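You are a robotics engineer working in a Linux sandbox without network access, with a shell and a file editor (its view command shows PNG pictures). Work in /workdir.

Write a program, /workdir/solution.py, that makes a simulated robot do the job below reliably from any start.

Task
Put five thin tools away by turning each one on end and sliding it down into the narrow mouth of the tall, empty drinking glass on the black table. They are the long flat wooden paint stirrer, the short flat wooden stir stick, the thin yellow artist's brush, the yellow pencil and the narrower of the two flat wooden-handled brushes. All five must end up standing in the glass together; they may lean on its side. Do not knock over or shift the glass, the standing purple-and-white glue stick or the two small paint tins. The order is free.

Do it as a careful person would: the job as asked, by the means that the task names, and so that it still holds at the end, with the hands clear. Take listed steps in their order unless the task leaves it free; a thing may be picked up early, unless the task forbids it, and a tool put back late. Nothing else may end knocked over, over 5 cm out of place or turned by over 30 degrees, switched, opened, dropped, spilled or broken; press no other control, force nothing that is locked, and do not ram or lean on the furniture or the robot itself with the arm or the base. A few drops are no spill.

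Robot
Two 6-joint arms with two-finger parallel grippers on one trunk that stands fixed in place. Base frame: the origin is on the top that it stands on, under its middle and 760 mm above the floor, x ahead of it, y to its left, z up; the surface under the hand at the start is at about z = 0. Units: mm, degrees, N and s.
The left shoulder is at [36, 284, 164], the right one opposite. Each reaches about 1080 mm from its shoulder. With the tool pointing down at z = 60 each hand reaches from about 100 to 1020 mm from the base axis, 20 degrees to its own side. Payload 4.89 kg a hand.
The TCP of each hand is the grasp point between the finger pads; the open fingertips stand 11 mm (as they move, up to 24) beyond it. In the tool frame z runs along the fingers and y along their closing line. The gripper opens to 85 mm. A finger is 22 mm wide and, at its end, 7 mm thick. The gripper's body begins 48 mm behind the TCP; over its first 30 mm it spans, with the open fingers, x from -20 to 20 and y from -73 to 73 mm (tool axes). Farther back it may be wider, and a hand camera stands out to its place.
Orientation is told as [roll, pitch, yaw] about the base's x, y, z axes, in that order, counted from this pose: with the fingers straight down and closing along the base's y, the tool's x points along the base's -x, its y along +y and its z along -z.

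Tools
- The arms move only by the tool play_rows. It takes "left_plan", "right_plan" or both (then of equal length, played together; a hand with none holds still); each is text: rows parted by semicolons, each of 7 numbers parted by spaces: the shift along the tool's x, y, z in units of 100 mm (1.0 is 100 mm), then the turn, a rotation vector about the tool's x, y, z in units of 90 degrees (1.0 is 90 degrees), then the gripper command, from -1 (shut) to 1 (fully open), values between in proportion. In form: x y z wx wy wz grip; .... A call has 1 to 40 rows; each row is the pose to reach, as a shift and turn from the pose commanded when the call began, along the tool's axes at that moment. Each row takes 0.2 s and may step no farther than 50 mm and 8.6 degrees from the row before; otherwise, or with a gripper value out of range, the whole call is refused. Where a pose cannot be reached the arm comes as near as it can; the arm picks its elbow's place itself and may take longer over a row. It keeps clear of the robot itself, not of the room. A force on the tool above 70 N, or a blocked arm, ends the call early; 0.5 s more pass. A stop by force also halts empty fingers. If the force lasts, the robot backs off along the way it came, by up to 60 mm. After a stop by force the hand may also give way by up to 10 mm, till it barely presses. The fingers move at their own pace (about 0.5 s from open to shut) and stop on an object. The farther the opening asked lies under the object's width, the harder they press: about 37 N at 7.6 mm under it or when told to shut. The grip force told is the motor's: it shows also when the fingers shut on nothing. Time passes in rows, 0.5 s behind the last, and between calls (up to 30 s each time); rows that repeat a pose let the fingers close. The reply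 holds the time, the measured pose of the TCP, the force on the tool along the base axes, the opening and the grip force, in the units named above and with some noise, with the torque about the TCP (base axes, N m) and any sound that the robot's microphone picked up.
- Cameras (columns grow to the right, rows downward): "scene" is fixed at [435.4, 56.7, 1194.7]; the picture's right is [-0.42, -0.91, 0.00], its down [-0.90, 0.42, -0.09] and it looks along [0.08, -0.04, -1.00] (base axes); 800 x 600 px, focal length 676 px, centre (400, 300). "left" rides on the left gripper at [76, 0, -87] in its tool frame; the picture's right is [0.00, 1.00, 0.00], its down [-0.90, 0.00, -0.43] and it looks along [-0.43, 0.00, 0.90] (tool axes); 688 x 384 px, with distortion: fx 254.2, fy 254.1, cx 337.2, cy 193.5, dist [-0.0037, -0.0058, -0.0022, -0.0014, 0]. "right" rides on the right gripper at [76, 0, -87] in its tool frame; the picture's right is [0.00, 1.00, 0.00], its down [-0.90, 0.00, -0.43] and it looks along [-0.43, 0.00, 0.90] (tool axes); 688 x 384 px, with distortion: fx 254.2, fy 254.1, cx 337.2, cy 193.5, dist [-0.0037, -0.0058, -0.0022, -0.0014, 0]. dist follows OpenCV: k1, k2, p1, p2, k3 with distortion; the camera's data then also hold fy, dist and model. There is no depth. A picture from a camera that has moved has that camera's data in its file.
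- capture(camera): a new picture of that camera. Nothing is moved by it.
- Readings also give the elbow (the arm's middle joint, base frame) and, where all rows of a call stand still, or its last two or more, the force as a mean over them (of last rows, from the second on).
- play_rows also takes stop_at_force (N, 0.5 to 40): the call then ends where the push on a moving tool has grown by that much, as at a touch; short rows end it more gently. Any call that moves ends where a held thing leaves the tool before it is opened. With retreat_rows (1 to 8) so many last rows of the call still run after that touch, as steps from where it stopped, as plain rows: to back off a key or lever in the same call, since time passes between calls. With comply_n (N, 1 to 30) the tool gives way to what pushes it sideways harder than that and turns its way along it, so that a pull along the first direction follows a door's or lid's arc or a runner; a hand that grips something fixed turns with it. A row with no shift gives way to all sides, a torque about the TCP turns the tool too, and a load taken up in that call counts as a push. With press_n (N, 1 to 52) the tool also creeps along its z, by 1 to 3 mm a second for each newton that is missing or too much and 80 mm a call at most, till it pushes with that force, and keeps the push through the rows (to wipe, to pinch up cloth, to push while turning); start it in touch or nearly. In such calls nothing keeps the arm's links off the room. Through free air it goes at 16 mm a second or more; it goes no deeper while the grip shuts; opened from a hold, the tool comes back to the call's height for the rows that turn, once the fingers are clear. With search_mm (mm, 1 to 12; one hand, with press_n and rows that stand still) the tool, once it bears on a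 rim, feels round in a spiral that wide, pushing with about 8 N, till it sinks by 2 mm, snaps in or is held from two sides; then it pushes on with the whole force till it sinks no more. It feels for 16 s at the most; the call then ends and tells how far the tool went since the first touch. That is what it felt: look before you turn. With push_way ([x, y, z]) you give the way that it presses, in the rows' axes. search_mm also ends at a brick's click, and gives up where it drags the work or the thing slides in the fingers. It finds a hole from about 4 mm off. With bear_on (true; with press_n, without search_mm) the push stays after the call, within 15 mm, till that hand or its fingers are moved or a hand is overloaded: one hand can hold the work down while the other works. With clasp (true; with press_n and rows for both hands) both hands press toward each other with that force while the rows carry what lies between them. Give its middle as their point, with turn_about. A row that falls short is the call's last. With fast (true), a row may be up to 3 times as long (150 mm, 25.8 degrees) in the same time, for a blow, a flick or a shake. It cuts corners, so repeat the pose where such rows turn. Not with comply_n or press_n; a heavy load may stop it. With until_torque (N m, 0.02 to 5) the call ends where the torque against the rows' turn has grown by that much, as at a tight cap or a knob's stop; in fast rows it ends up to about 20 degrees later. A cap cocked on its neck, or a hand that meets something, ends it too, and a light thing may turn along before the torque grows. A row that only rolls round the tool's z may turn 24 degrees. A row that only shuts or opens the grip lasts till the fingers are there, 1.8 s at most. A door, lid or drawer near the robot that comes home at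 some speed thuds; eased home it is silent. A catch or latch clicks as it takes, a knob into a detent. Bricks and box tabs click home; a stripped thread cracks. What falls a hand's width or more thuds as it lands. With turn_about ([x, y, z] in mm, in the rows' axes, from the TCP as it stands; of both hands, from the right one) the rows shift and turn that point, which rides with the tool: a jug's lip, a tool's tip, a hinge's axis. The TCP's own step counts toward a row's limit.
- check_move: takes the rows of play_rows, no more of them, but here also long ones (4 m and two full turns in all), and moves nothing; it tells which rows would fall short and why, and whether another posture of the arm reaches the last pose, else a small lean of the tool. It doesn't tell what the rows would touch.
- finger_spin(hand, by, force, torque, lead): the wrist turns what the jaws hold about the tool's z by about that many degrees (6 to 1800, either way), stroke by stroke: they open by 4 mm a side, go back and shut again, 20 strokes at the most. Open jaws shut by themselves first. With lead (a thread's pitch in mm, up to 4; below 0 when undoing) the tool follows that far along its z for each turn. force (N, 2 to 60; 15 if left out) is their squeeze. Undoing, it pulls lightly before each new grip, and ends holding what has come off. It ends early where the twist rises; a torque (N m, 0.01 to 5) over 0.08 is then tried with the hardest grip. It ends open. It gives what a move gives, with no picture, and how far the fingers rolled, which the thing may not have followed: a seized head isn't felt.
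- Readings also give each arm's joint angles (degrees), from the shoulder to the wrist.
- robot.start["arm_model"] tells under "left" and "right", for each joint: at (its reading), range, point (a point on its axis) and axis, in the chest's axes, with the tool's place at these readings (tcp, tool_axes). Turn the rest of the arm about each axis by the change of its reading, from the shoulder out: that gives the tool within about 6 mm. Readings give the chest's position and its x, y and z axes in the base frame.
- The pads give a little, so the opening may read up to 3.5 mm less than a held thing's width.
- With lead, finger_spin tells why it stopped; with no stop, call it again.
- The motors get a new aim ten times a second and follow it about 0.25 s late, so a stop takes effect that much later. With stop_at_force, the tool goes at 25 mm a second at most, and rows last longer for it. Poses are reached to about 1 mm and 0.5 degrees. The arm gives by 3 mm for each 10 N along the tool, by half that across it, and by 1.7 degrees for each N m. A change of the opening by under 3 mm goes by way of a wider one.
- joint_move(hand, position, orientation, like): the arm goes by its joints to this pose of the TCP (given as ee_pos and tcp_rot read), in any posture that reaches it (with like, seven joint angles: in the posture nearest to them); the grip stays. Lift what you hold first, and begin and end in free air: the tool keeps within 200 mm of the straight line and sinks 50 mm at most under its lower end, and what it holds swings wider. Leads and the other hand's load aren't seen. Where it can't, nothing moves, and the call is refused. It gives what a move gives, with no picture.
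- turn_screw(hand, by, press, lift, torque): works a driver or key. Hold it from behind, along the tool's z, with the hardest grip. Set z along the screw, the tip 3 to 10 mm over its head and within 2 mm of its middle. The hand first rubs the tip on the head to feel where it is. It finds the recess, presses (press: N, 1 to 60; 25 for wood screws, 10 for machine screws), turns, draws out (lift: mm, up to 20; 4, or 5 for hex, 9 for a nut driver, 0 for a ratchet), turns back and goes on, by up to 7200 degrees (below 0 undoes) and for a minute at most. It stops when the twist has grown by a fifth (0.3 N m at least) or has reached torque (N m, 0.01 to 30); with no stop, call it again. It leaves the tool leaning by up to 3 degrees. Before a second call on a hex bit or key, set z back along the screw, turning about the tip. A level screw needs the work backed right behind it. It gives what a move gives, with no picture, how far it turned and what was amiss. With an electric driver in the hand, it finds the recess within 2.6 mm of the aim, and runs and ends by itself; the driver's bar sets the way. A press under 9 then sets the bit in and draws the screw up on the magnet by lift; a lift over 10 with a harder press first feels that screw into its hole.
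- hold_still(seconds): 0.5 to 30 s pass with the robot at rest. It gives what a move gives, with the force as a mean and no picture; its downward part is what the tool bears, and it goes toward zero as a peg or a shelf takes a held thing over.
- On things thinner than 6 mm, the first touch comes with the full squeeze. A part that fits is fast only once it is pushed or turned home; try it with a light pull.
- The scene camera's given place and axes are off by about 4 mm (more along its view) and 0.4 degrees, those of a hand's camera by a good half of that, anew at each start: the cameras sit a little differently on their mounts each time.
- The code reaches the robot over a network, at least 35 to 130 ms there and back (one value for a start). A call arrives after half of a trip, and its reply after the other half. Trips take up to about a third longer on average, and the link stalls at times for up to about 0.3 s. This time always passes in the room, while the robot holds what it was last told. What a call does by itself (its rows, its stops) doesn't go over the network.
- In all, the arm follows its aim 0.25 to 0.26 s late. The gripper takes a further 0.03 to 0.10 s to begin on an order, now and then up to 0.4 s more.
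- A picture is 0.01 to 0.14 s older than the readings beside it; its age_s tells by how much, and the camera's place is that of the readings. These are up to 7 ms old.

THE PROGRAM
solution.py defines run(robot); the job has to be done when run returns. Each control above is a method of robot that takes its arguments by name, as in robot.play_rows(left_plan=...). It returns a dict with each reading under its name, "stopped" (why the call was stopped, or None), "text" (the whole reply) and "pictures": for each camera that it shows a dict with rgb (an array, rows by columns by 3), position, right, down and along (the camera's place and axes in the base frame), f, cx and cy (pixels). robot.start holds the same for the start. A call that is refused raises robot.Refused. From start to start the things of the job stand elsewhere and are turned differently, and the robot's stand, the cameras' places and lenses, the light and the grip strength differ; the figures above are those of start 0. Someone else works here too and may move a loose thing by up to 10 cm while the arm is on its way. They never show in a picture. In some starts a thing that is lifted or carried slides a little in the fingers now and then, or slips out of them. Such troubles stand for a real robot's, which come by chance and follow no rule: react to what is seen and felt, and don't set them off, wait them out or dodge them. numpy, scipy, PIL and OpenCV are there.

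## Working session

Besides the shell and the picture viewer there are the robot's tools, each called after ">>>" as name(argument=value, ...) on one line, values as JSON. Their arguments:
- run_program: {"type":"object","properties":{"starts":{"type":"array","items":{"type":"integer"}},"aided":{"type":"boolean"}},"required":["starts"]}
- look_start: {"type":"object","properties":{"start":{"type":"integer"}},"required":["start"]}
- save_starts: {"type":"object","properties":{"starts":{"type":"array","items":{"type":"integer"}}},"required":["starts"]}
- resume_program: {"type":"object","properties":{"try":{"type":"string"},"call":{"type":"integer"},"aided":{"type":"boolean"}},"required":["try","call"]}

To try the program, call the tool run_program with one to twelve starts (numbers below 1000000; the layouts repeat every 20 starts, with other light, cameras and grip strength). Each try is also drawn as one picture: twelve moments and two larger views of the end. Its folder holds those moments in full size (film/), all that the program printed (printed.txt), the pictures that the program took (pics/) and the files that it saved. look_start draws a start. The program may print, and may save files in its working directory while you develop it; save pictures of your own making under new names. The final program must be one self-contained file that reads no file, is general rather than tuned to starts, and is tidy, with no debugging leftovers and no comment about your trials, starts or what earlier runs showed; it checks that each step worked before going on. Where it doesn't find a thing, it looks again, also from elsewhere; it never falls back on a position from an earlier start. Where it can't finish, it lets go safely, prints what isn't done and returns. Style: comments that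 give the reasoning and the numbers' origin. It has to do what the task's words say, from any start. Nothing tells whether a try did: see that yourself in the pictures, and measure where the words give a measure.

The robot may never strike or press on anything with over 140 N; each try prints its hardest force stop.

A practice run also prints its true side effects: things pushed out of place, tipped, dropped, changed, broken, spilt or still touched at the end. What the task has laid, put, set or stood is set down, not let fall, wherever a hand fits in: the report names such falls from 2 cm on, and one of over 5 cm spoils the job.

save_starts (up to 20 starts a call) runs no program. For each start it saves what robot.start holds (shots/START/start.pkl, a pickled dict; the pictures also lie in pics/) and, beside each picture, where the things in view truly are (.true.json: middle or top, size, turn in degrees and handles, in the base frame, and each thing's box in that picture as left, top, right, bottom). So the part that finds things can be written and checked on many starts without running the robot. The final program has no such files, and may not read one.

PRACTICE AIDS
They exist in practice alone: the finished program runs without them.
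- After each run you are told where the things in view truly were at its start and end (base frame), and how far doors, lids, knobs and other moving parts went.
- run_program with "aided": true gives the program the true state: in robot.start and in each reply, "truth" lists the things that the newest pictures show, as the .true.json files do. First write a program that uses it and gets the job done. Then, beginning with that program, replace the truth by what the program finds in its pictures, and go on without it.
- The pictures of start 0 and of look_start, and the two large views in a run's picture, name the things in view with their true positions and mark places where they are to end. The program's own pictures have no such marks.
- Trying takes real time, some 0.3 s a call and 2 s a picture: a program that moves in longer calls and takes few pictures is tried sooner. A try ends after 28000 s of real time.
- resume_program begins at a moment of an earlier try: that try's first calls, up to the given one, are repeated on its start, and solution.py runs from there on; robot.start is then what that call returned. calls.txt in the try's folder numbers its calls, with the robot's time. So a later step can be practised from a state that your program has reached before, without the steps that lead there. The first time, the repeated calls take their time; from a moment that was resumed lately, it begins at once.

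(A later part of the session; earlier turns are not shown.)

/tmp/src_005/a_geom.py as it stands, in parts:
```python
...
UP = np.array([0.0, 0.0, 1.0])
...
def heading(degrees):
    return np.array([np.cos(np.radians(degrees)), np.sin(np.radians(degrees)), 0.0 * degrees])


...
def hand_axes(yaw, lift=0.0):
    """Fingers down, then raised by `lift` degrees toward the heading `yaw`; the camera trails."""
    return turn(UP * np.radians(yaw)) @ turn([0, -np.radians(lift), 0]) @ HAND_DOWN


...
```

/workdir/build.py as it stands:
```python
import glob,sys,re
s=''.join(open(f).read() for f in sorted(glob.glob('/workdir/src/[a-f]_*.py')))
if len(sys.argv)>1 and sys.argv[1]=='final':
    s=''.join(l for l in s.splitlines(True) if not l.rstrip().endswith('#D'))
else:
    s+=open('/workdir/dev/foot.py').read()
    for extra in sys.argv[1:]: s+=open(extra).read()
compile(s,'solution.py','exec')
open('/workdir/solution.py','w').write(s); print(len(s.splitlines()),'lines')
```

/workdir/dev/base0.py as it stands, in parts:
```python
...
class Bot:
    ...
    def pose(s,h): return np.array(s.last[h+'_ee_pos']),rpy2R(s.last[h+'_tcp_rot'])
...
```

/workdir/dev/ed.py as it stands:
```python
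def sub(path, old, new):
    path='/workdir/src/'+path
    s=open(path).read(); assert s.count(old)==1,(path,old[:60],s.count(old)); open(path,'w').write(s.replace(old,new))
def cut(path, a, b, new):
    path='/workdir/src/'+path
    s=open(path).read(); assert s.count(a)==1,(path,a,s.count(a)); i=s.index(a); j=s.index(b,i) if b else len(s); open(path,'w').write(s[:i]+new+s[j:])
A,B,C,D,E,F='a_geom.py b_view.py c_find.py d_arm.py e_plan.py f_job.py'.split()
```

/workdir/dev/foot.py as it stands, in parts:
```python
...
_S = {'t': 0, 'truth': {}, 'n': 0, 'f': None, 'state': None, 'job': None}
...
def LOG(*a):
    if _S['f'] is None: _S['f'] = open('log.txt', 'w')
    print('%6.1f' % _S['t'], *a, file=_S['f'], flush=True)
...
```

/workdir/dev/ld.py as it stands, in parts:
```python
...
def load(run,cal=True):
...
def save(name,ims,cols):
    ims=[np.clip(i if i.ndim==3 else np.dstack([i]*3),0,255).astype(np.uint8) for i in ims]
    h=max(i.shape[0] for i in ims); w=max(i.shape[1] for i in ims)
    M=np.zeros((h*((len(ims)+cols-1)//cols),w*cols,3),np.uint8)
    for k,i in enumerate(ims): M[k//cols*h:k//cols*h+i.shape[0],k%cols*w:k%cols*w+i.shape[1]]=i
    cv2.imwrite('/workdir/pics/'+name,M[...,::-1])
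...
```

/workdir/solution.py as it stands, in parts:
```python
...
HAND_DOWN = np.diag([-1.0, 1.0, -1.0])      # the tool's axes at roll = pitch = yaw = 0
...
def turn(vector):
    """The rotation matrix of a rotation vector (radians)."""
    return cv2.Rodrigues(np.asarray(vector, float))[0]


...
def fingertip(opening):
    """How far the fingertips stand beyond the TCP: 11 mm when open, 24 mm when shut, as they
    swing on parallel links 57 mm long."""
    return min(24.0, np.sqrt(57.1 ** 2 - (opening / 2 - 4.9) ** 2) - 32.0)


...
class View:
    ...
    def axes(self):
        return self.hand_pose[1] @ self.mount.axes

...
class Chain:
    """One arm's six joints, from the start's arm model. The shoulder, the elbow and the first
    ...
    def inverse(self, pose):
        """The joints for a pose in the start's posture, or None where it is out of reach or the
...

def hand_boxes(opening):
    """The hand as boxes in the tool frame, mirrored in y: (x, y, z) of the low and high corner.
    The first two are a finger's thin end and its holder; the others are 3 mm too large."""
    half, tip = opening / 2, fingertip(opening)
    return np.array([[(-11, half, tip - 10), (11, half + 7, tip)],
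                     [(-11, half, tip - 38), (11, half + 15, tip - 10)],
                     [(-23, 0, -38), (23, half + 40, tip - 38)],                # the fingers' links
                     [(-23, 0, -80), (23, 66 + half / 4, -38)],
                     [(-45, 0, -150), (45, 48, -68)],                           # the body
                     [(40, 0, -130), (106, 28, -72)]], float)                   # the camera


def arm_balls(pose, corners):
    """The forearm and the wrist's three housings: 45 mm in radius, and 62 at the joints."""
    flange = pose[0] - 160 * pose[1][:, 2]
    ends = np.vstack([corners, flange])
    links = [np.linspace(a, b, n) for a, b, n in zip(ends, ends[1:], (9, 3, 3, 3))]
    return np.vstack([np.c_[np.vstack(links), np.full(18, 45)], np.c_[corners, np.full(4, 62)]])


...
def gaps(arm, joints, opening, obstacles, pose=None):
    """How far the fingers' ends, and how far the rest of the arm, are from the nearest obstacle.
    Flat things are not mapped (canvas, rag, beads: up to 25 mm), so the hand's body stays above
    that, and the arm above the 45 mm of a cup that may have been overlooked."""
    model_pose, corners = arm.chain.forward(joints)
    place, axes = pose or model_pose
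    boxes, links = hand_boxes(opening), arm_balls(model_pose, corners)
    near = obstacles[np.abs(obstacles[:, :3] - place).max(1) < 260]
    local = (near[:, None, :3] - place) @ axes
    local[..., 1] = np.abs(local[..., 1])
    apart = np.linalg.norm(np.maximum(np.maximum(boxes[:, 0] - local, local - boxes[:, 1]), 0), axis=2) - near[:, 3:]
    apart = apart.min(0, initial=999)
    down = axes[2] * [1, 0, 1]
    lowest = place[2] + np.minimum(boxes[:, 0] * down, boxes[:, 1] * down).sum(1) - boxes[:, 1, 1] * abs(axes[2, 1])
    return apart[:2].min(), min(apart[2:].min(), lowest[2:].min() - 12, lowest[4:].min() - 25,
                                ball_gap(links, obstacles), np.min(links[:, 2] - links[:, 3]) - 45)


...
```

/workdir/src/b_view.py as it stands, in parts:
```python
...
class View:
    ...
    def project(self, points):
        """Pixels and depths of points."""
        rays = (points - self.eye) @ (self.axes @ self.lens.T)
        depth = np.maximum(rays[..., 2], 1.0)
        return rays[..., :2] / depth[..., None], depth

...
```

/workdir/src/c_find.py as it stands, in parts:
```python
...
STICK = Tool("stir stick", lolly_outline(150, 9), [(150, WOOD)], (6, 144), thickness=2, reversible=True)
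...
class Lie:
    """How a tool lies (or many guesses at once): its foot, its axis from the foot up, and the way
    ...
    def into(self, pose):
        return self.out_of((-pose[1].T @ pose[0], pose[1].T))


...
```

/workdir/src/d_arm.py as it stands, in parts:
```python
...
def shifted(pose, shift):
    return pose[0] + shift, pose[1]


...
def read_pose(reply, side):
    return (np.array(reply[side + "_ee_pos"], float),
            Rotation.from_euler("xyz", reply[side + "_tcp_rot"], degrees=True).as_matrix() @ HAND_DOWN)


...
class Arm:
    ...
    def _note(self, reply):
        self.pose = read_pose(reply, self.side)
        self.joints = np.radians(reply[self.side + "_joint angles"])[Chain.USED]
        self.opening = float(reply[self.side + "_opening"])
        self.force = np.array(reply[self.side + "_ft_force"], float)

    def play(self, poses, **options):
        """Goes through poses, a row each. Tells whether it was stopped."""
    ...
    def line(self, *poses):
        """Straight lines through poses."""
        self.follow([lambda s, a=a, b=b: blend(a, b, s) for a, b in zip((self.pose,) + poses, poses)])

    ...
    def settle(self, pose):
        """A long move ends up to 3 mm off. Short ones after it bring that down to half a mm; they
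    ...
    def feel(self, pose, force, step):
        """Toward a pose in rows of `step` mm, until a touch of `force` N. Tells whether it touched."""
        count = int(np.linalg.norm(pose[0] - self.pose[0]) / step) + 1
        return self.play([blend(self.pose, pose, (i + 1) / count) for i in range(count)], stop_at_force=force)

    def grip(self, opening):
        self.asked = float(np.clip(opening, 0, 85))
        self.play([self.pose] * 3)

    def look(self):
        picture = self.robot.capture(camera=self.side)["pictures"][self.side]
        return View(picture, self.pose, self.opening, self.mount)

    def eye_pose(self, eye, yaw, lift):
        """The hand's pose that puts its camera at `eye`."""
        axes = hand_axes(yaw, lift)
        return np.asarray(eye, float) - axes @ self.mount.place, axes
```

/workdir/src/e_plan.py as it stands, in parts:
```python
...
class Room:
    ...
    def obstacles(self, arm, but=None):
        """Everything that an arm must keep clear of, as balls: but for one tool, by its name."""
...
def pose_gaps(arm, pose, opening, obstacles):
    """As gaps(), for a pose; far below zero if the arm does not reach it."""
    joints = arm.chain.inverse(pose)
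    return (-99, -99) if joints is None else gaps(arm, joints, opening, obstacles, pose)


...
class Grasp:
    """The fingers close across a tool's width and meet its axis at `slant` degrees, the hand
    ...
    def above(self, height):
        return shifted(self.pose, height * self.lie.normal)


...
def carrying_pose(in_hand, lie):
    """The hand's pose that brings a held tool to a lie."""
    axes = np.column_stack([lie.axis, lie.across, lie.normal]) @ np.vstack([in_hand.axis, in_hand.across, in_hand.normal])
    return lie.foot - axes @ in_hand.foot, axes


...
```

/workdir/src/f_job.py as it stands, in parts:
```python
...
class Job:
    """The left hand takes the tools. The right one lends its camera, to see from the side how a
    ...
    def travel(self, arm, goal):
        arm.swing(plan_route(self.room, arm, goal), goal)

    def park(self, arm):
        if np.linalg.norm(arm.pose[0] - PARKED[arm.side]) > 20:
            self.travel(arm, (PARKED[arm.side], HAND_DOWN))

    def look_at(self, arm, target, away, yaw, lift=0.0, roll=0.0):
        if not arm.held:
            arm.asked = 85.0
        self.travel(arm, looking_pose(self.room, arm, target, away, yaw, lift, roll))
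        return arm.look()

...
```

View /workdir/pics/a.png

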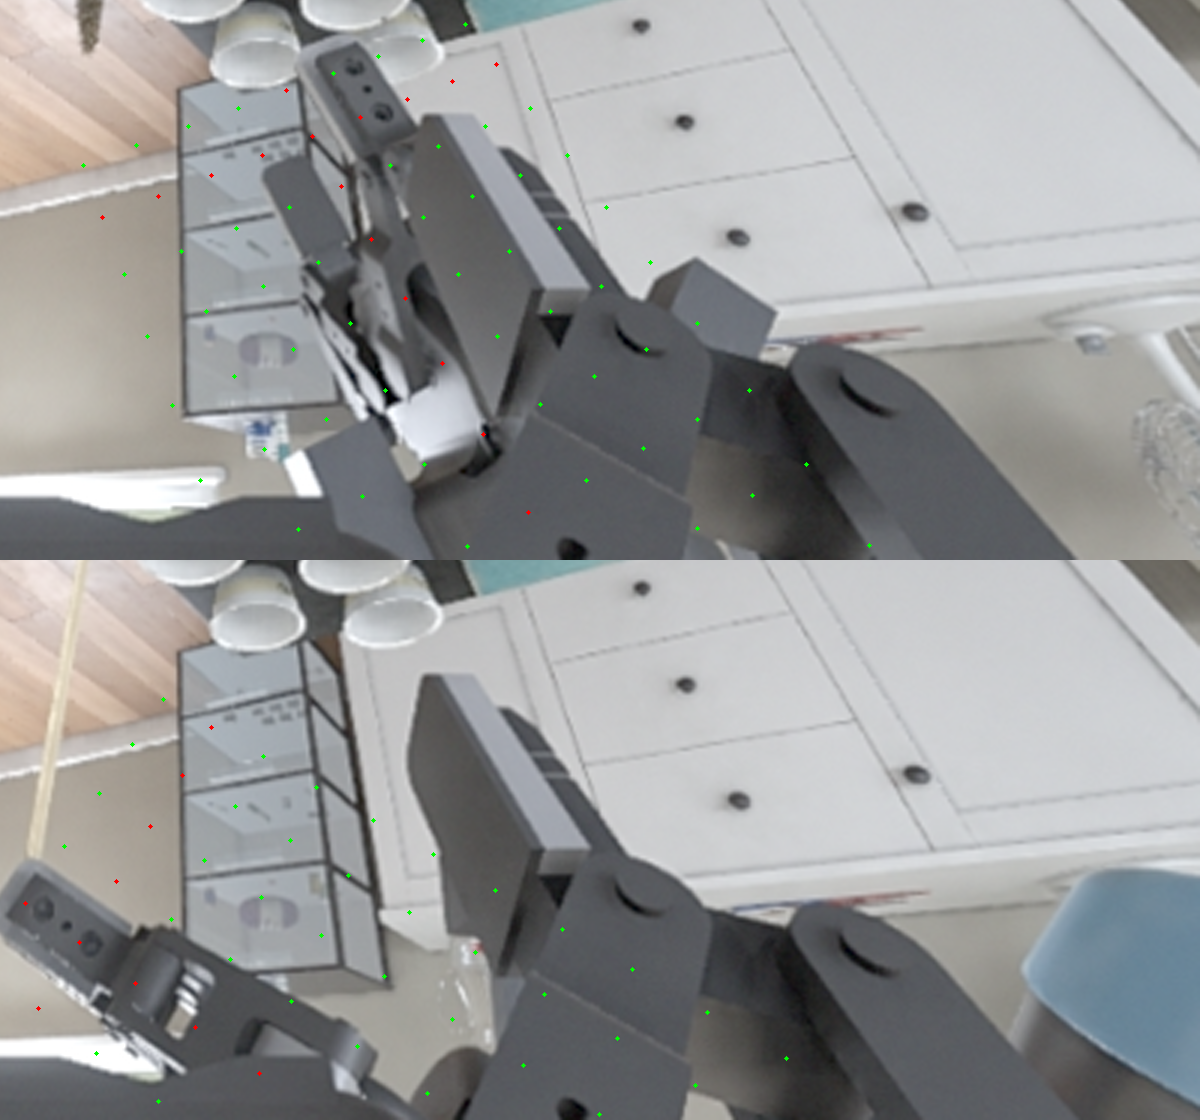

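```bash
cd /workdir && python3 - <<'E'
import pickle
s=pickle.load(open('shots/13/start.pkl','rb'))
st={k:v for k,v in s.items() if k not in('pictures','text')}
open('dev/x1.py','w').write('''
START=%r
def _run(robot):
    now=robot.start; robot.start=START
    job=Job(robot); hand,w,room=job.hand,job.watcher,job.room
    hand._note(now); w._note(now)
    room.round={'stand': [np.array([ 606., -164.])], 'cup': [np.array([586., 370.]), np.array([686., 400.])], 'tin': [np.array([830.,  50.]), np.array([500., 230.])], 'glue': [np.array([964.,  96.])], 'glass':[]}
    room.glass=np.array([614.,76.5])
    hand.asked=20
    # portraits of the left hand
    for yaw in (0,90,45):
        job.travel(hand,(np.array([600.,130,330]),hand_axes(yaw)))
        if yaw==0:
            ax=hand_axes(90,62); job.travel(w,w.eye_pose([600,-150,450],90,100))
        w.look()
    job.park(w)
    def true_lie():
        t=_S['truth']['wooden stir stick']; ax=heading(t['yaw']); ax=ax*np.sign(ax[0])
        return Lie(np.array(t['centre'])*[1,1,0]+UP*1-75*ax,ax)
    hand.asked=30
    job.travel(hand,(np.array([770.,-40,250]),hand_axes(-35))); hand.look()
    for slant,station,mode in [(90,100,'gentle'),(90,100,'press'),(76,144,'full'),(76,144,'gentle'),(69,144,'full'),(69,144,'gentle'),(62,144,'full'),(62,144,'gentle'),(90,100,'full'),(90,100,'steps'),(83,144,'gentle'),(76,144,'press')]:
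        lie=true_lie(); g=Grasp(STICK,lie,slant,station,6,5)
        gp=pose_gaps(hand,g.pose,g.opening,room.obstacles(hand))
        LOG('#### try',slant,station,mode,gp,'cover',g.cover)
        if min(gp)<5: continue
        hand.asked=g.opening
        hand.line(g.above(40)); hand.line(g.above(8)); hand.settle(g.above(8))
        t=hand.feel(g.above(-2.5),force=2.5,step=1.0)
        if mode=='full': hand.grip(0)
        elif mode=='gentle': hand.grip(14)
        elif mode=='steps':
            hand.grip(20); hand.grip(16); hand.grip(12)
        elif mode=='press':
            hand.line(shifted(hand.pose,-1.5*UP)); hand.grip(14)
        o=hand.opening; LOG('  closed',o,_S['state']['left_finger_force'],hand.pose[0]-g.pose[0],hand.force)
        low=hand.pose
        hand.play([shifted(low,k*UP) for k in (1,3,6,10,10)]); hand.look()
        LOG('  lifted',hand.opening,_S['truth']['wooden stir stick']['centre'])
        hand.asked=0; hand.play([hand.pose]*3); hand.look()
        LOG('  squeezed',hand.opening,_S['state']['left_finger_force'],_S['truth']['wooden stir stick']['centre'],_S['truth']['wooden stir stick']['tilt'])
        hand.feel(shifted(low,1*UP),force=2.5,step=1.5); hand.grip(30); hand.line(shifted(hand.pose,40*UP)); hand.look()
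''' % (st,))
E
python3 build.py dev/x1.py; sed -n 56,60p runs/007_start13/calls.txt
```

```text
1632 lines
56 219.9 s capture
57 228.1 s play_rows
58 232.4 s play_rows
59 236.6 s play_rows
60 275.2 s play_rows
```

>>> resume_program(try="007_start13", call=59, aided=true)

```text
start 13: the program ran to its end; ended at 242 s after 1 calls; force stops 0; side effects: none; picture: runs/008_start13/film.png
truly, at the start (base frame, mm): wooden paint paddle middle [500.0, 230.0, 74.0], turned -90.0 degrees; tall glass middle [613.0, 76.0, 75.0], turned 130.0 degrees; round display stand middle [604.0, -166.0, 34.0], turned -90.0 degrees; yellow artist brush middle [375.0, -164.0, 42.0], turned 0.0 degrees; pencil middle [822.0, 230.0, 4.0], turned -62.0 degrees; narrow chip brush middle [382.0, -188.0, 46.0], turned -6.0 degrees; wooden stir stick middle [830.0, 50.0, 73.0], turned -90.0 degrees; glue stick middle [967.0, 96.0, 49.0], turned 153.0 degrees; pearl paint flip lid middle [585.0, -268.0, 159.0], turned to -0.0 degrees (shut 0.0, open 150.0); gold paint flip lid middle [611.0, -222.0, 159.0], turned to -0.0 degrees (shut 0.0, open 150.0); black bottle cap middle [586.0, -268.0, 148.0], turned -86.0 degrees; black bottle cap middle [611.0, -222.0, 148.0], turned -98.0 degrees; brown jar lid middle [661.0, -140.0, 185.0], turned -89.0 degrees; silver paint flip lid middle [630.0, -285.0, 159.0], turned to -0.0 degrees (shut 0.0, open 150.0); black bottle cap middle [630.0, -285.0, 148.0], turned -70.0 degrees; silver glitter paint flip lid middle [589.0, -88.0, 159.0], turned to -0.0 degrees (shut 0.0, open 150.0)
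truly, at the end (base frame, mm): wooden paint paddle middle [500.0, 230.0, 74.0], turned -90.0 degrees; tall glass middle [613.0, 76.0, 75.0], turned 130.0 degrees; round display stand middle [604.0, -166.0, 34.0], turned -90.0 degrees; yellow artist brush middle [375.0, -164.0, 42.0], turned 0.0 degrees; pencil middle [822.0, 230.0, 4.0], turned -62.0 degrees; narrow chip brush middle [382.0, -188.0, 46.0], turned -6.0 degrees; wooden stir stick middle [846.0, 96.0, 1.0], turned 179.0 degrees; glue stick middle [967.0, 96.0, 49.0], turned 153.0 degrees; gold glitter paint flip lid middle [565.0, -57.0, 159.0], turned to -0.0 degrees (shut 0.0, open 150.0); pearl paint flip lid middle [585.0, -268.0, 159.0], turned to -0.0 degrees (shut 0.0, open 150.0); black bottle cap middle [565.0, -57.0, 148.0], turned -93.0 degrees; black bottle cap middle [586.0, -268.0, 148.0], turned -86.0 degrees; silver glitter paint flip lid middle [589.0, -88.0, 159.0], turned to -0.0 degrees (shut 0.0, open 150.0); silver paint flip lid middle [630.0, -285.0, 159.0], turned to -0.0 degrees (shut 0.0, open 150.0); black bottle cap middle [589.0, -88.0, 148.0], turned -76.0 degrees; black bottle cap middle [630.0, -285.0, 148.0], turned -70.0 degrees
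truly, parts that move: pearl paint flip lid turns from 0 (shut) to 150 (open) degrees: -0 at the start, -0 to -0 on the way, -0 at the end; gold paint flip lid turns from 0 (shut) to 150 (open) degrees: -0 at the start, -0 to -0 on the way, -0 at the end; silver paint flip lid turns from 0 (shut) to 150 (open) degrees: -0 at the start, -0 to -0 on the way, -0 at the end; silver glitter paint flip lid turns from 0 (shut) to 150 (open) degrees: -0 at the start, -0 to -0 on the way, -0 at the end; gold glitter paint flip lid turns from 0 (shut) to 150 (open) degrees: -0 at the start, -0 to -0 on the way, -0 at the end
ent call last):
  File "solution.py", line 1587, in run
    try: _run(_Robot(robot))
         ~~~~^^^^^^^^^^^^^^^
  File "solution.py", line 1604, in _run
    ax=hand_axes(90,62); job.travel(w,w.eye_pose([600,-150,450],90,100))
                         ~~~~~~~~~~^^^^^^^^^^^^^^^^^^^^^^^^^^^^^^^^^^^^^
  File "solution.py", line 1170, in travel
    arm.swing(plan_route(self.room, arm, goal), goal)
              ~~~~~~~~~~^^^^^^^^^^^^^^^^^^^^^^
  File "solution.py", line 942, in plan_route
    raise Setback(f"the {arm.side} arm has no clear way")
<run_path>.Setback: the right arm has no clear way
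```

```bash
cd /workdir && python3 - <<'E'
s=open('dev/x1.py').read()
s=s.replace("now=robot.start; robot.start=START\n","now=robot.start\n")
s=s[s.index('def _run'):]
a=s.index('    hand.asked=20'); b=s.index('    for slant,station,mode')
s=s[:a]+'''    hand.asked=20
    job.park(w)
    for yaw in (0,-90,-45):
        job.travel(hand,(np.array([600.,130,300]),hand_axes(yaw)))
        try:
            if yaw==0: job.look_at(w,np.array([600.,130,410]),280,80,50)
            w.look()
        except Setback as e: LOG(e)
    job.park(w)
    def true_lie():
        t=_S['truth']['wooden stir stick']; ax=heading(t['yaw']); ax=-ax*np.sign(ax[0])
        return Lie(np.array(t['centre'])*[1,1,0]+UP*1-75*ax,ax)
    lie=Lie([830,125,73],[0,-1,0]); g=Grasp(STICK,lie,90,140,6,6); hand.asked=30
    job.travel(hand,g.above(40)); hand.line(g.above(12)); hand.settle(g.above(12)); hand.line(g.pose); hand.grip(0)
    ih=lie.into(hand.pose); hand.line(shifted(hand.pose,50*UP))
    pose=carrying_pose(ih,Lie([785,200,1],[-1,0,0]))
    job.travel(hand,shifted(pose,45*UP)); hand.feel(shifted(pose,12*UP),force=2.5,step=5); hand.feel(shifted(pose,0*UP),force=2.5,step=1.5); hand.grip(30)
    hand.line(shifted(hand.pose,50*UP)); hand.look()
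'''+s[b:]
open('dev/x1.py','w').write(s)
E
python3 build.py dev/x1.py
```

```text
1635 lines
```

>>> run_program(starts=[13], aided=true)

```text
start 13: the program ran to its end; ended at 38 s after 19 calls; force stops 0; side effects: stir stick is still touched; picture: runs/009_start13/film.png
truly, at the start (base frame, mm): wooden paint paddle middle [500.0, 230.0, 74.0], turned -90.0 degrees; tall glass middle [613.0, 76.0, 75.0], turned 130.0 degrees; round display stand middle [604.0, -166.0, 34.0], turned -90.0 degrees; yellow artist brush middle [375.0, -164.0, 42.0], turned 0.0 degrees; pencil middle [822.0, 230.0, 4.0], turned -62.0 degrees; narrow chip brush middle [382.0, -188.0, 46.0], turned -6.0 degrees; wooden stir stick middle [830.0, 50.0, 73.0], turned -90.0 degrees; glue stick middle [967.0, 96.0, 49.0], turned 153.0 degrees; pearl paint flip lid middle [585.0, -268.0, 159.0], turned to -0.0 degrees (shut 0.0, open 150.0); gold paint flip lid middle [611.0, -222.0, 159.0], turned to -0.0 degrees (shut 0.0, open 150.0); black bottle cap middle [586.0, -268.0, 148.0], turned -86.0 degrees; black bottle cap middle [611.0, -222.0, 148.0], turned -98.0 degrees; brown jar lid middle [661.0, -140.0, 185.0], turned -89.0 degrees; silver paint flip lid middle [630.0, -285.0, 159.0], turned to -0.0 degrees (shut 0.0, open 150.0); black bottle cap middle [630.0, -285.0, 148.0], turned -70.0 degrees; silver glitter paint flip lid middle [589.0, -88.0, 159.0], turned to -0.0 degrees (shut 0.0, open 150.0)
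truly, at the end (base frame, mm): wooden paint paddle middle [500.0, 230.0, 74.0], turned -90.0 degrees; tall glass middle [613.0, 76.0, 75.0], turned 130.0 degrees; round display stand middle [604.0, -166.0, 34.0], turned -90.0 degrees; yellow artist brush middle [375.0, -164.0, 42.0], turned 0.0 degrees; pencil middle [822.0, 230.0, 4.0], turned -62.0 degrees; narrow chip brush middle [382.0, -188.0, 46.0], turned -6.0 degrees; wooden stir stick middle [829.0, 50.0, 124.0], turned -90.0 degrees; glue stick middle [967.0, 96.0, 49.0], turned 153.0 degrees; small enamel tin middle [830.0, 50.0, 36.0], turned -90.0 degrees; base paint jar middle [661.0, -140.0, 125.0], turned -89.0 degrees; brown jar lid middle [661.0, -140.0, 185.0], turned -89.0 degrees; black bottle cap middle [589.0, -88.0, 148.0], turned -76.0 degrees; silver glitter paint flip lid middle [589.0, -88.0, 159.0], turned to -0.0 degrees (shut 0.0, open 150.0); silver glitter paint bottle middle [589.0, -88.0, 107.0], turned -76.0 degrees; black bottle cap middle [565.0, -57.0, 148.0], turned -93.0 degrees; gold glitter paint flip lid middle [565.0, -57.0, 159.0], turned to -0.0 degrees (shut 0.0, open 150.0)
truly, parts that move: pearl paint flip lid turns from 0 (shut) to 150 (open) degrees: -0 at the start, -0 to -0 on the way, -0 at the end; gold paint flip lid turns from 0 (shut) to 150 (open) degrees: -0 at the start, -0 to -0 on the way, -0 at the end; silver paint flip lid turns from 0 (shut) to 150 (open) degrees: -0 at the start, -0 to -0 on the way, -0 at the end; silver glitter paint flip lid turns from 0 (shut) to 150 (open) degrees: -0 at the start, -0 to -0 on the way, -0 at the end; gold glitter paint flip lid turns from 0 (shut) to 150 (open) degrees: -0 at the start, -0 to -0 on the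 way, -0 at the end
in run
    try: _run(_Robot(robot))
         ~~~~^^^^^^^^^^^^^^^
  File "solution.py", line 1613, in _run
    job.travel(hand,shifted(pose,45*UP)); hand.feel(shifted(pose,12*UP),force=2.5,step=5); hand.feel(shifted(pose,0*UP),force=2.5,step=1.5); hand.grip(30)
    ~~~~~~~~~~^^^^^^^^^^^^^^^^^^^^^^^^^^
  File "solution.py", line 1170, in travel
    arm.swing(plan_route(self.room, arm, goal), goal)
              ~~~~~~~~~~^^^^^^^^^^^^^^^^^^^^^^
  File "solution.py", line 942, in plan_route
    raise Setback(f"the {arm.side} arm has no clear way")
<run_path>.Setback: the left arm has no clear way
```

```bash
cd /workdir && cat runs/009_start13/log.txt | grep -v TRUE | cut -c1-150 | head -20; cat > dev/t2.py <<'E'
exec(open('/workdir/dev/ld.py').read())
run='/workdir/runs/009_start13'
V=load(run,cal=False); ims=[]
for v in V:
    st=pickle.load(open(run+'/'+v.tag+'.pkl','rb'))['state']
    pose=read_pose(st,'left'); sc=3
    im=cv2.resize(np.clip(v.rgb**.6*9.5,0,255),None,fx=sc,fy=sc,interpolation=cv2.INTER_CUBIC)
    k=len(ims)
    for x in range(-100,101,20):
        for z in range(-180,21,20):
            q=(v.project(pose[0]+pose[1]@np.array([x,0,z] if k!=2 else [0,x,z]))[0]+.5)*sc
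            cv2.circle(im,(int(q[0]),int(q[1])),2,(255,0,0) if x==0 or z==0 else (0,255,0),-1)
    ims.append(im[:900,650:1400][::-1,::-1])
save('a.png',ims[1:3],2)
E
python3 dev/t2.py
```

```text
   3.9    . 1 r swing<travel<park 16 [330.3, -470.2, 400.9] [0.0, 0.0, 0.0] 85.3 [-0.1, 0.4, 0.1] 
   6.7    . 2 l swing<travel 11 [600.4, 128.7, 299.1] [0.0, 0.1, 0.0] 19.9 [-0.4, -0.2, 0.2] 
  12.3    . 3 r swing<travel<look_at 25 [574.9, -10.2, 515.2] [0.0, -50.0, 80.1] 85.3 [-0.1, 0.1, -0.2] 
  17.4    . 6 l swing<travel 21 [599.6, 131.2, 300.6] [0.1, 0.1, -90.0] 19.9 [-0.3, 0.0, 0.8] 
  20.3    . 8 l swing<travel 11 [600.4, 130.4, 300.4] [0.1, -0.1, -45.0] 19.9 [-0.1, -0.5, 0.4] 
  26.0    . 10 r swing<travel<park 25 [329.2, -471.2, 399.5] [-0.2, -0.2, -0.1] 85.3 [0.6, -0.4, -0.4] 
  29.4    . 11 l swing<travel 14 [828.2, -4.7, 132.4] [-0.2, -0.1, -89.8] 30.0 [0.4, -0.4, -0.8] 
  30.6    . 12 l line 3 [830.9, -3.6, 101.2] [-0.2, -0.1, -90.3] 30.0 [-0.1, 0.2, 0.8] 
  31.5    . 13 l line<settle 2 [829.8, -4.3, 103.5] [0.3, 0.2, -90.3] 30.0 [0.2, 0.2, -0.3] 
  32.5    . 14 l line<settle 2 [831.0, -3.8, 102.5] [-0.2, -0.1, -89.8] 30.0 [0.7, 0.2, 0.8] 
  33.5    . 15 l line<settle 2 [830.4, -5.2, 102.6] [-0.2, -0.1, -89.8] 30.0 [-0.2, 0.6, 0.0] 
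  34.6    . 16 l line<settle 2 [829.2, -4.7, 103.6] [0.3, 0.2, -89.8] 30.0 [0.7, -0.4, 0.5] 
  35.5    . 17 l line 2 [830.3, -3.8, 90.5] [-0.2, -0.1, -90.3] 30.0 [0.2, -0.3, -0.2] 
  36.9    . 18 l grip 3 [830.2, -3.8, 90.6] [-0.2, -0.1, -90.3] 18.2 [0.1, -0.6, -0.2] 
  38.1    . 19 l line 3 [828.6, -3.5, 142.1] [-0.2, -0.1, -90.3] 18.2 [0.1, 0.7, -1.0] 
  38.1 Traceback (most recent call last):
  File "solution.py", line 1587, in run
    try: _run(_Robot(robot))
         ~~~~^^^^^^^^^^^^^^^
  File "solution.py", line 1613, in _run
```

View /workdir/pics/a.png

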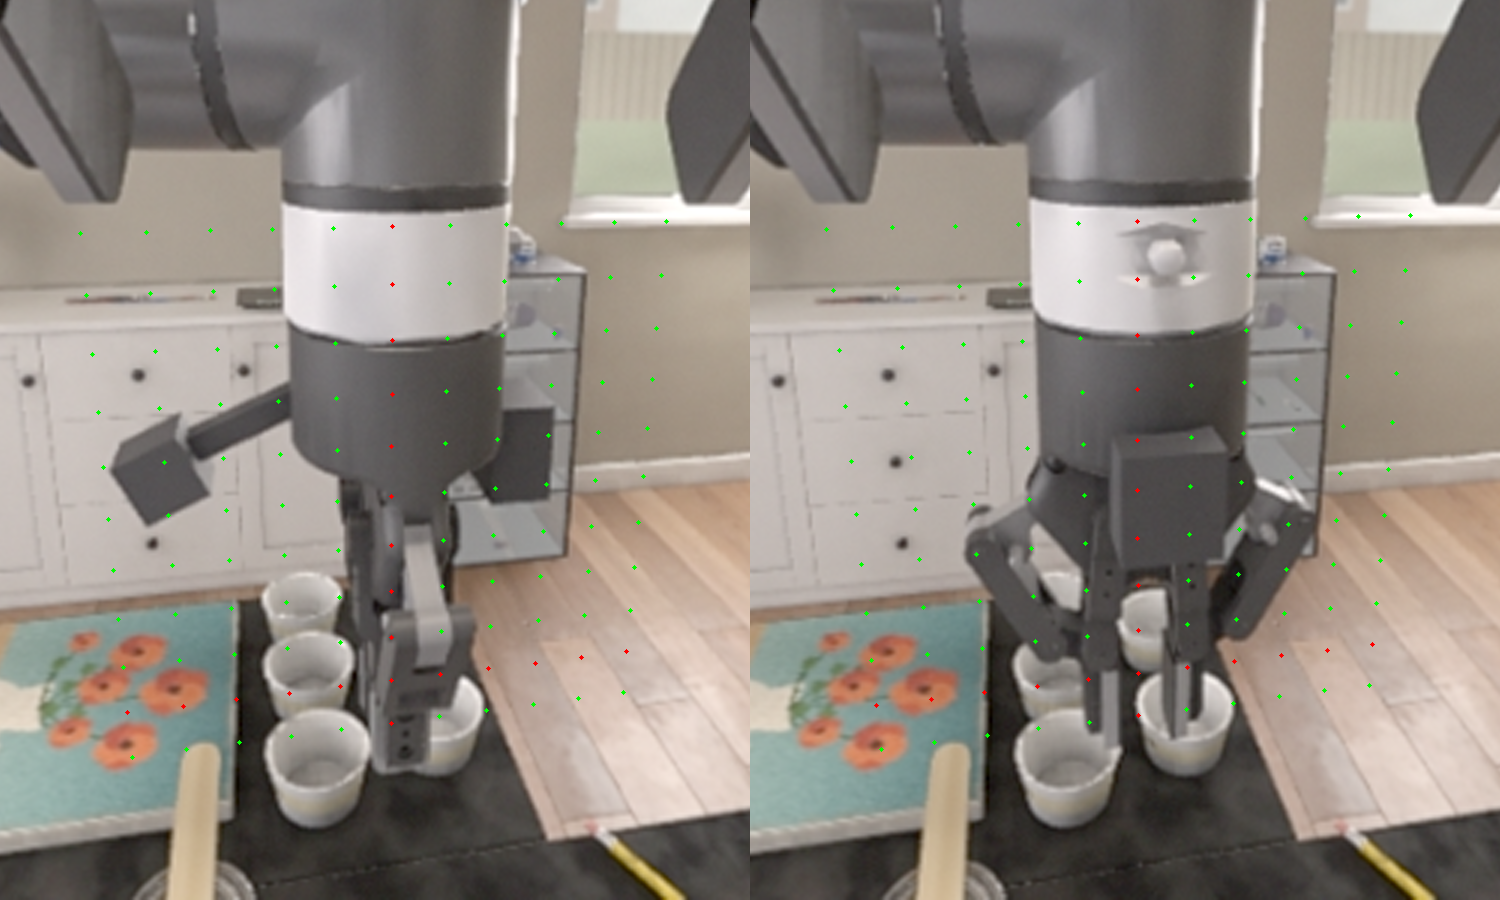

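```bash
cd /workdir && cat > dev/e1.py <<'E'
exec(open('/workdir/dev/ed.py').read())
cut(E,'def hand_boxes(opening):','def arm_balls','''def hand_boxes(opening):
    """The hand as boxes in the tool frame, mirrored in y: their low corners, their high corners,
    and how far each is padded all round. The first two are a finger's thin end and its holder;
    the others are about 3 mm larger than side views of the hand show them."""
    half, tip = opening / 2, fingertip(opening)
    boxes = np.array([(-11, half, tip - 10, 11, half + 7, tip, 0),
                      (-11, half, tip - 38, 11, half + 15, tip - 10, 0),
                      (-23, 0, -38, 23, half + 40, tip - 38, 0),            # the fingers' links
                      (-23, 0, -80, 23, 66 + half / 4, -38, 0),
                      (0, 0, -180, 0, 0, -105, 42),                         # the round body
                      (-58, 0, -175, -30, 17, -80, 4),                      # the block and plug on its back
                      (40, 0, -125, 98, 14, -75, 6)], float)                # the camera
    return boxes[:, :3], boxes[:, 3:6], boxes[:, 6]


''')
cut(E,"    boxes, links = hand_boxes(opening), arm_balls(model_pose, corners)","    return apart[:2].min()",'''    (low, high, padding), links = hand_boxes(opening), arm_balls(model_pose, corners)
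    near = obstacles[np.abs(obstacles[:, :3] - place).max(1) < 260]
    local = (near[:, None, :3] - place) @ axes
    local[..., 1] = np.abs(local[..., 1])
    apart = np.linalg.norm(np.maximum(np.maximum(low - local, local - high), 0), axis=2) - near[:, 3:]
    apart = apart.min(0, initial=999) - padding
    down = axes[2] * [1, 0, 1]
    lowest = place[2] + np.minimum(low * down, high * down).sum(1) - high[:, 1] * abs(axes[2, 1]) - padding
''')
E
python3 dev/e1.py
cat > dev/fake.py <<'E'
# perfect kinematic robot for checking plans offline
class KinRobot:
    class Refused(Exception): pass
    def __init__(s,n):
        s.start=pickle.load(open(f'/workdir/shots/{n%20}/start.pkl','rb')); s.st={k:v for k,v in s.start.items() if k!='pictures'}
        s.ch={h:Chain(s.start,h) for h in('left','right')}; s.truth=[]
    def play_rows(s,left_plan=None,right_plan=None,**k):
        h,plan=('left',left_plan) if left_plan else ('right',right_plan)
        r=np.array(plan.split(';')[-1].split(),float); p,R=read_pose(s.st,h)
        p,R=p+R@r[:3]*100,R@turn(r[3:6]*np.pi/2)
        j=s.ch[h].inverse((p,R)); assert j is not None,(p,R)
        s.st=dict(s.st); s.st[h+'_ee_pos']=list(p.round(1)); s.st[h+'_tcp_rot']=list(Rotation.from_matrix(R@HAND_DOWN).as_euler('xyz',degrees=True).round(2))
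        s.st[h+'_joint angles']=list(np.insert(np.degrees(j),2,0)); s.st[h+'_opening']=(r[6]+1)*42.5; s.st['stopped']=None; s.st['truth']=s.truth
        return s.st
    def capture(s,camera): return dict(pictures={camera:s.start['pictures'][camera]},truth=s.truth)
E
python3 - <<'E'
s=open('/workdir/dev/x1.py').read()
a=s.index('    for yaw in (0,-90,-45)'); b=s.index('    def true_lie')
s=s[:a]+s[b:]
s=s.replace("ax=-ax*np.sign(ax[0])","ax=-ax*np.sign(ax[1])").replace("Lie([785,200,1],[-1,0,0])","Lie([720,250,1],[0,-1,0])")
open('/workdir/dev/x1.py','w').write(s)
E
python3 build.py dev/x1.py; mkdir -p /tmp/fk && cd /tmp/fk && python3 - <<'E'
import pickle
exec(open('/workdir/solution.py').read()); exec(open('/workdir/dev/fake.py').read())
r=KinRobot(13); r.truth=[dict(name='wooden stir stick',centre=[720,175,1],yaw=90,tilt=0,size=1,foot_top_z=0)]
run(r)
E
grep "####\|Error\|Setback" log.txt
```

```text
1631 lines
   0.0 #### try 90 100 gentle (np.float64(75.09149935300684), np.float64(26.499945999981)) cover 22.0
   0.0 #### try 90 100 press (np.float64(75.09149935300684), np.float64(26.499945999981)) cover 22.0
   0.0 #### try 76 144 full (np.float64(48.49907208924285), np.float64(4.500072999958874)) cover 6.016171400304756
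   0.0 #### try 76 144 gentle (np.float64(48.49907208924285), np.float64(4.500072999958874)) cover 6.016171400304756
   0.0 #### try 69 144 full (np.float64(47.36549856796471), np.float64(4.50006099995899)) cover 3.907633597041354
   0.0 #### try 69 144 gentle (np.float64(47.36549856796471), np.float64(4.50006099995899)) cover 3.907633597041354
   0.0 #### try 62 144 full (np.float64(46.44954815149977), np.float64(3.2733629567823055)) cover 2.8210896980199607
   0.0 #### try 62 144 gentle (np.float64(46.44954815149977), np.float64(3.2733629567823055)) cover 2.8210896980199607
   0.0 #### try 90 100 full (np.float64(75.09149935300684), np.float64(26.499945999981)) cover 22.0
   0.0 #### try 90 100 steps (np.float64(75.09149935300684), np.float64(26.499945999981)) cover 22.0
   0.0 #### try 83 144 gentle (np.float64(49.411899863678), np.float64(5.615774778570941)) cover 12.216519641963913
   0.0 #### try 76 144 press (np.float64(48.49907208924285), np.float64(4.500072999958874)) cover 6.016171400304756
```

```bash
cd /workdir && sed -i 's/if min(gp)<5/if min(gp)<1/' dev/x1.py && python3 build.py dev/x1.py
```

```text
1631 lines
```

>>> run_program(starts=[13], aided=true)

```text
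start 13: the program ran to its end; ended at 152 s after 125 calls; force stops 0; side effects: none; picture: runs/010_start13/film.png
truly, at the start (base frame, mm): wooden paint paddle middle [500.0, 230.0, 74.0], turned -90.0 degrees; tall glass middle [613.0, 76.0, 75.0], turned 130.0 degrees; round display stand middle [604.0, -166.0, 34.0], turned -90.0 degrees; yellow artist brush middle [375.0, -164.0, 42.0], turned 0.0 degrees; pencil middle [822.0, 230.0, 4.0], turned -62.0 degrees; narrow chip brush middle [382.0, -188.0, 46.0], turned -6.0 degrees; wooden stir stick middle [830.0, 50.0, 73.0], turned -90.0 degrees; glue stick middle [967.0, 96.0, 49.0], turned 153.0 degrees; pearl paint flip lid middle [585.0, -268.0, 159.0], turned to -0.0 degrees (shut 0.0, open 150.0); gold paint flip lid middle [611.0, -222.0, 159.0], turned to -0.0 degrees (shut 0.0, open 150.0); black bottle cap middle [586.0, -268.0, 148.0], turned -86.0 degrees; black bottle cap middle [611.0, -222.0, 148.0], turned -98.0 degrees; brown jar lid middle [661.0, -140.0, 185.0], turned -89.0 degrees; silver paint flip lid middle [630.0, -285.0, 159.0], turned to -0.0 degrees (shut 0.0, open 150.0); black bottle cap middle [630.0, -285.0, 148.0], turned -70.0 degrees; silver glitter paint flip lid middle [589.0, -88.0, 159.0], turned to -0.0 degrees (shut 0.0, open 150.0)
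truly, at the end (base frame, mm): wooden paint paddle middle [500.0, 230.0, 74.0], turned -90.0 degrees; tall glass middle [613.0, 76.0, 75.0], turned 130.0 degrees; round display stand middle [604.0, -166.0, 34.0], turned -90.0 degrees; yellow artist brush middle [375.0, -164.0, 42.0], turned 0.0 degrees; pencil middle [822.0, 230.0, 4.0], turned -62.0 degrees; narrow chip brush middle [382.0, -188.0, 46.0], turned -6.0 degrees; wooden stir stick middle [716.0, 174.0, 9.0], turned -89.0 degrees; glue stick middle [967.0, 96.0, 49.0], turned 153.0 degrees; small enamel tin middle [830.0, 50.0, 36.0], turned -90.0 degrees; gold glitter paint bottle middle [565.0, -57.0, 107.0], turned -93.0 degrees; silver glitter paint bottle middle [589.0, -88.0, 107.0], turned -76.0 degrees; black bottle cap middle [565.0, -57.0, 148.0], turned -93.0 degrees; gold glitter paint flip lid middle [565.0, -57.0, 159.0], turned to -0.0 degrees (shut 0.0, open 150.0); black bottle cap middle [589.0, -88.0, 148.0], turned -76.0 degrees; small enamel tin middle [500.0, 230.0, 36.0], turned -90.0 degrees; silver glitter paint flip lid middle [589.0, -88.0, 159.0], turned to -0.0 degrees (shut 0.0, open 150.0)
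truly, parts that move: pearl paint flip lid turns from 0 (shut) to 150 (open) degrees: -0 at the start, -0 to -0 on the way, -0 at the end; gold paint flip lid turns from 0 (shut) to 150 (open) degrees: -0 at the start, -0 to -0 on the way, -0 at the end; silver paint flip lid turns from 0 (shut) to 150 (open) degrees: -0 at the start, -0 to -0 on the way, -0 at the end; silver glitter paint flip lid turns from 0 (shut) to 150 (open) degrees: -0 at the start, -0 to -0 on the way, -0 at the end; gold glitter paint flip lid turns from 0 (shut) to 150 (open) degrees: -0 at the start, -0 to -0 on the way, -0 at the end
```

```bash
cd /workdir && grep "####\|closed\|lifted\|squeezed\|left the" runs/010_start13/log.txt | sed 's/np.float64//g' | cut -c1-170
```

```text
  27.6 #### try 90 100 gentle ((75.85660488528904), (26.499945999981)) cover 22.0
  42.9   closed 14.0 0.0 [1.  0.9 1.2] [0.1 0.5 4.7]
  44.4   lifted 14.6 [721.0, 175.0, 1.0]
  45.9   squeezed 0.3 33.6 [721.0, 175.0, 1.0] 0
  50.1 #### try 90 100 press ((75.85660488528904), (26.499945999981)) cover 22.0
  61.4   closed 13.5 0.1 [0.2 1.2 1.2] [0.3 0.2 9.3]
  63.0   lifted 13.5 [721.0, 175.0, 1.0]
  64.5   squeezed 0.3 36.5 [721.0, 175.0, 1.0] 0
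  68.5 #### try 76 144 full ((49.48602726277587), (5.500072999958363)) cover 6.016171400304756
  78.3   closed 0.0 35.1 [ 0.5  -1.07  0.85] [0.7 0.9 4.5]
  79.7    . 57 l  5 [720.9, 110.2, 31.5] [0.1, 14.1, -89.8] 0.0 [0.0, 0.9, -0.7] stopped in row 5 (left hand): the held thing left the tool; the commanded pose is now the
  79.7   lifted 0.0 [713.0, 175.0, 1.0]
  81.0   squeezed 0.0 36.5 [713.0, 175.0, 1.0] 0
  84.6 #### try 76 144 gentle ((42.864634328711205), (-0.7922878403548026)) cover 6.016171400304756
  84.6 #### try 69 144 full ((41.92049933476586), (-0.7922998385271853)) cover 3.907633597041354
  84.6 #### try 69 144 gentle ((41.92049933476586), (-0.7922998385271853)) cover 3.907633597041354
  84.6 #### try 62 144 full ((41.012553798922966), (-0.7823839737670397)) cover 2.8210896980199607
  84.6 #### try 62 144 gentle ((41.012553798922966), (-0.7823839737670397)) cover 2.8210896980199607
  84.6 #### try 90 100 full ((69.86013692871776), (26.49994600820547)) cover 22.0
  92.8   closed 4.8 41.6 [ 2.46 -0.4   7.6 ] [-0.6  0.7 16. ]
  94.4   lifted 2.4 [712.0, 174.0, 9.0]
  95.6   squeezed 2.4 38.0 [712.0, 174.0, 9.0] 67
  99.2 #### try 90 100 steps ((71.41380162449069), (26.49994600820547)) cover 22.0
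 111.9   closed 11.5 0.0 [ 0.66  0.4  -0.2 ] [-0.3  0.3  2. ]
 113.5   lifted 11.5 [716.0, 174.0, 9.0]
 114.9   squeezed 1.6 37.9 [716.0, 174.0, 9.0] 90
 118.6 #### try 83 144 gentle ((46.428670709990215), (2.633472191700916)) cover 12.216519641963913
 126.5   closed 14.6 0.5 [ 0.84 -0.2  -0.36] [ 0.2 -0.1  2.1]
 128.1   lifted 14.0 [716.0, 174.0, 9.0]
 129.5   squeezed 1.7 38.4 [715.0, 174.0, 11.0] 90
 133.4 #### try 76 144 press ((45.67123263564518), (2.189790840503264)) cover 6.016171400304756
 144.9   closed 13.6 0.1 [ 1.08  0.22 -0.25] [-0.4  0.3  4.5]
 146.5   lifted 13.6 [716.0, 174.0, 9.0]
 147.9   squeezed 1.5 37.9 [716.0, 174.0, 9.0] 90
```

```bash
cd /workdir && python3 - <<'E'
s=open('/workdir/dev/x1.py').read()
s=s[:s.index('    for slant,station,mode')]+'''    T=lambda:_S['truth']['wooden stir stick']
    for slant,play,mode in [(62,6,'full'),(69,6,'full'),(55,6,'full'),(76,6,'full'),(62,6,'gentle'),(62,2.5,'full'),(62,6,'press'),(90,2.5,'full'),(76,2.5,'gentle'),(90,6,'press_n'),(62,6,'press_n'),(69,2.5,'gentle'),(62,6,'full'),(69,6,'full'),(45,6,'full')]:
        if T()['centre'][2]>4:
            lie=true_lie(); g=Grasp(STICK,lie,90,86,6,5); hand.asked=0
            p=shifted(g.pose,13*UP); hand.line(shifted(p,30*UP+20*lie.across)); hand.line(shifted(p,20*lie.across)); hand.line(shifted(p,-4*lie.across)); hand.line(shifted(p,40*UP)); hand.look()
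        lie=true_lie(); g=Grasp(STICK,lie,slant,90,6,play)
        gp=pose_gaps(hand,g.pose,g.opening,room.obstacles(hand))
        LOG('#### try',slant,play,mode,np.round(gp,1),T()['centre'],T()['tilt'])
        if min(gp)<1: continue
        hand.asked=g.opening
        hand.line(g.above(40)); hand.line(g.above(8)); hand.settle(g.above(8))
        t=hand.feel(g.above(-2.5),force=2.5,step=1.0); z0=hand.pose[0][2]
        if mode=='full': hand.grip(0)
        elif mode=='gentle': hand.grip(14)
        elif mode=='press':
            hand.line(shifted(hand.pose,-2.5*UP)); hand.grip(0)
        elif mode=='press_n':
            hand.play([hand.pose]*5,press_n=10,push_way=list(-UP@hand.pose[1])); hand.asked=0; hand.play([hand.pose]*5,press_n=10,push_way=list(-UP@hand.pose[1]))
        o=hand.opening; hand.look(); LOG('  closed',o,_S['state']['left_finger_force'],'z',z0,hand.pose[0][2],hand.force,T()['centre'],T()['tilt'])
        low=hand.pose
        hand.play([shifted(low,k*UP) for k in (1,3,6,10,10)])
        hand.asked=0; hand.play([hand.pose]*3); hand.look()
        LOG('  squeezed',hand.opening,_S['state']['left_finger_force'],T()['centre'],T()['tilt'], 'OK' if T()['centre'][2]>6 and hand.opening>15 else 'FAIL')
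        back=(np.array([720,175,1])-T()['centre'])*[1,1,0]*(hand.opening>1)
        hand.line(shifted(hand.pose,back))
        hand.feel(shifted(low,back),force=2.5,step=1.5); hand.grip(30); hand.line(shifted(hand.pose,40*UP)); hand.look()
'''
open('/workdir/dev/x1.py','w').write(s)
E
python3 build.py dev/x1.py; cd /tmp/fk && python3 - <<'E'
import pickle
exec(open('/workdir/solution.py').read()); exec(open('/workdir/dev/fake.py').read())
r=KinRobot(13); r.truth=[dict(name='wooden stir stick',centre=[720,175,1],yaw=90,tilt=0,size=1,foot_top_z=0)]
run(r)
E
grep "####\|Error\|Setback" log.txt
```

```text
1636 lines
   0.0 #### try 62 6 full [69.4 11.8] [720, 175, 1] 0
   0.0 #### try 69 6 full [72.  19.7] [720, 175, 1] 0
   0.0 #### try 55 6 full [66.7  7.8] [720, 175, 1] 0
   0.0 #### try 76 6 full [74.9 22.5] [720, 175, 1] 0
   0.0 #### try 62 6 gentle [69.4 11.8] [720, 175, 1] 0
   0.0 #### try 62 2.5 full [71.9 12.5] [720, 175, 1] 0
   0.0 #### try 62 6 press [69.4 11.8] [720, 175, 1] 0
   0.0 #### try 90 2.5 full [83.7 26.5] [720, 175, 1] 0
   0.0 #### try 76 2.5 gentle [77.5 22.5] [720, 175, 1] 0
   0.0 #### try 90 6 press_n [81.2 26.5] [720, 175, 1] 0
   0.0 #### try 62 6 press_n [69.4 11.8] [720, 175, 1] 0
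   0.0 #### try 69 2.5 gentle [74.7 19.7] [720, 175, 1] 0
   0.0 #### try 62 6 full [69.4 11.8] [720, 175, 1] 0
   0.0 #### try 69 6 full [72.  19.7] [720, 175, 1] 0
   0.0 #### try 45 6 full [63.2 -9.9] [720, 175, 1] 0
```

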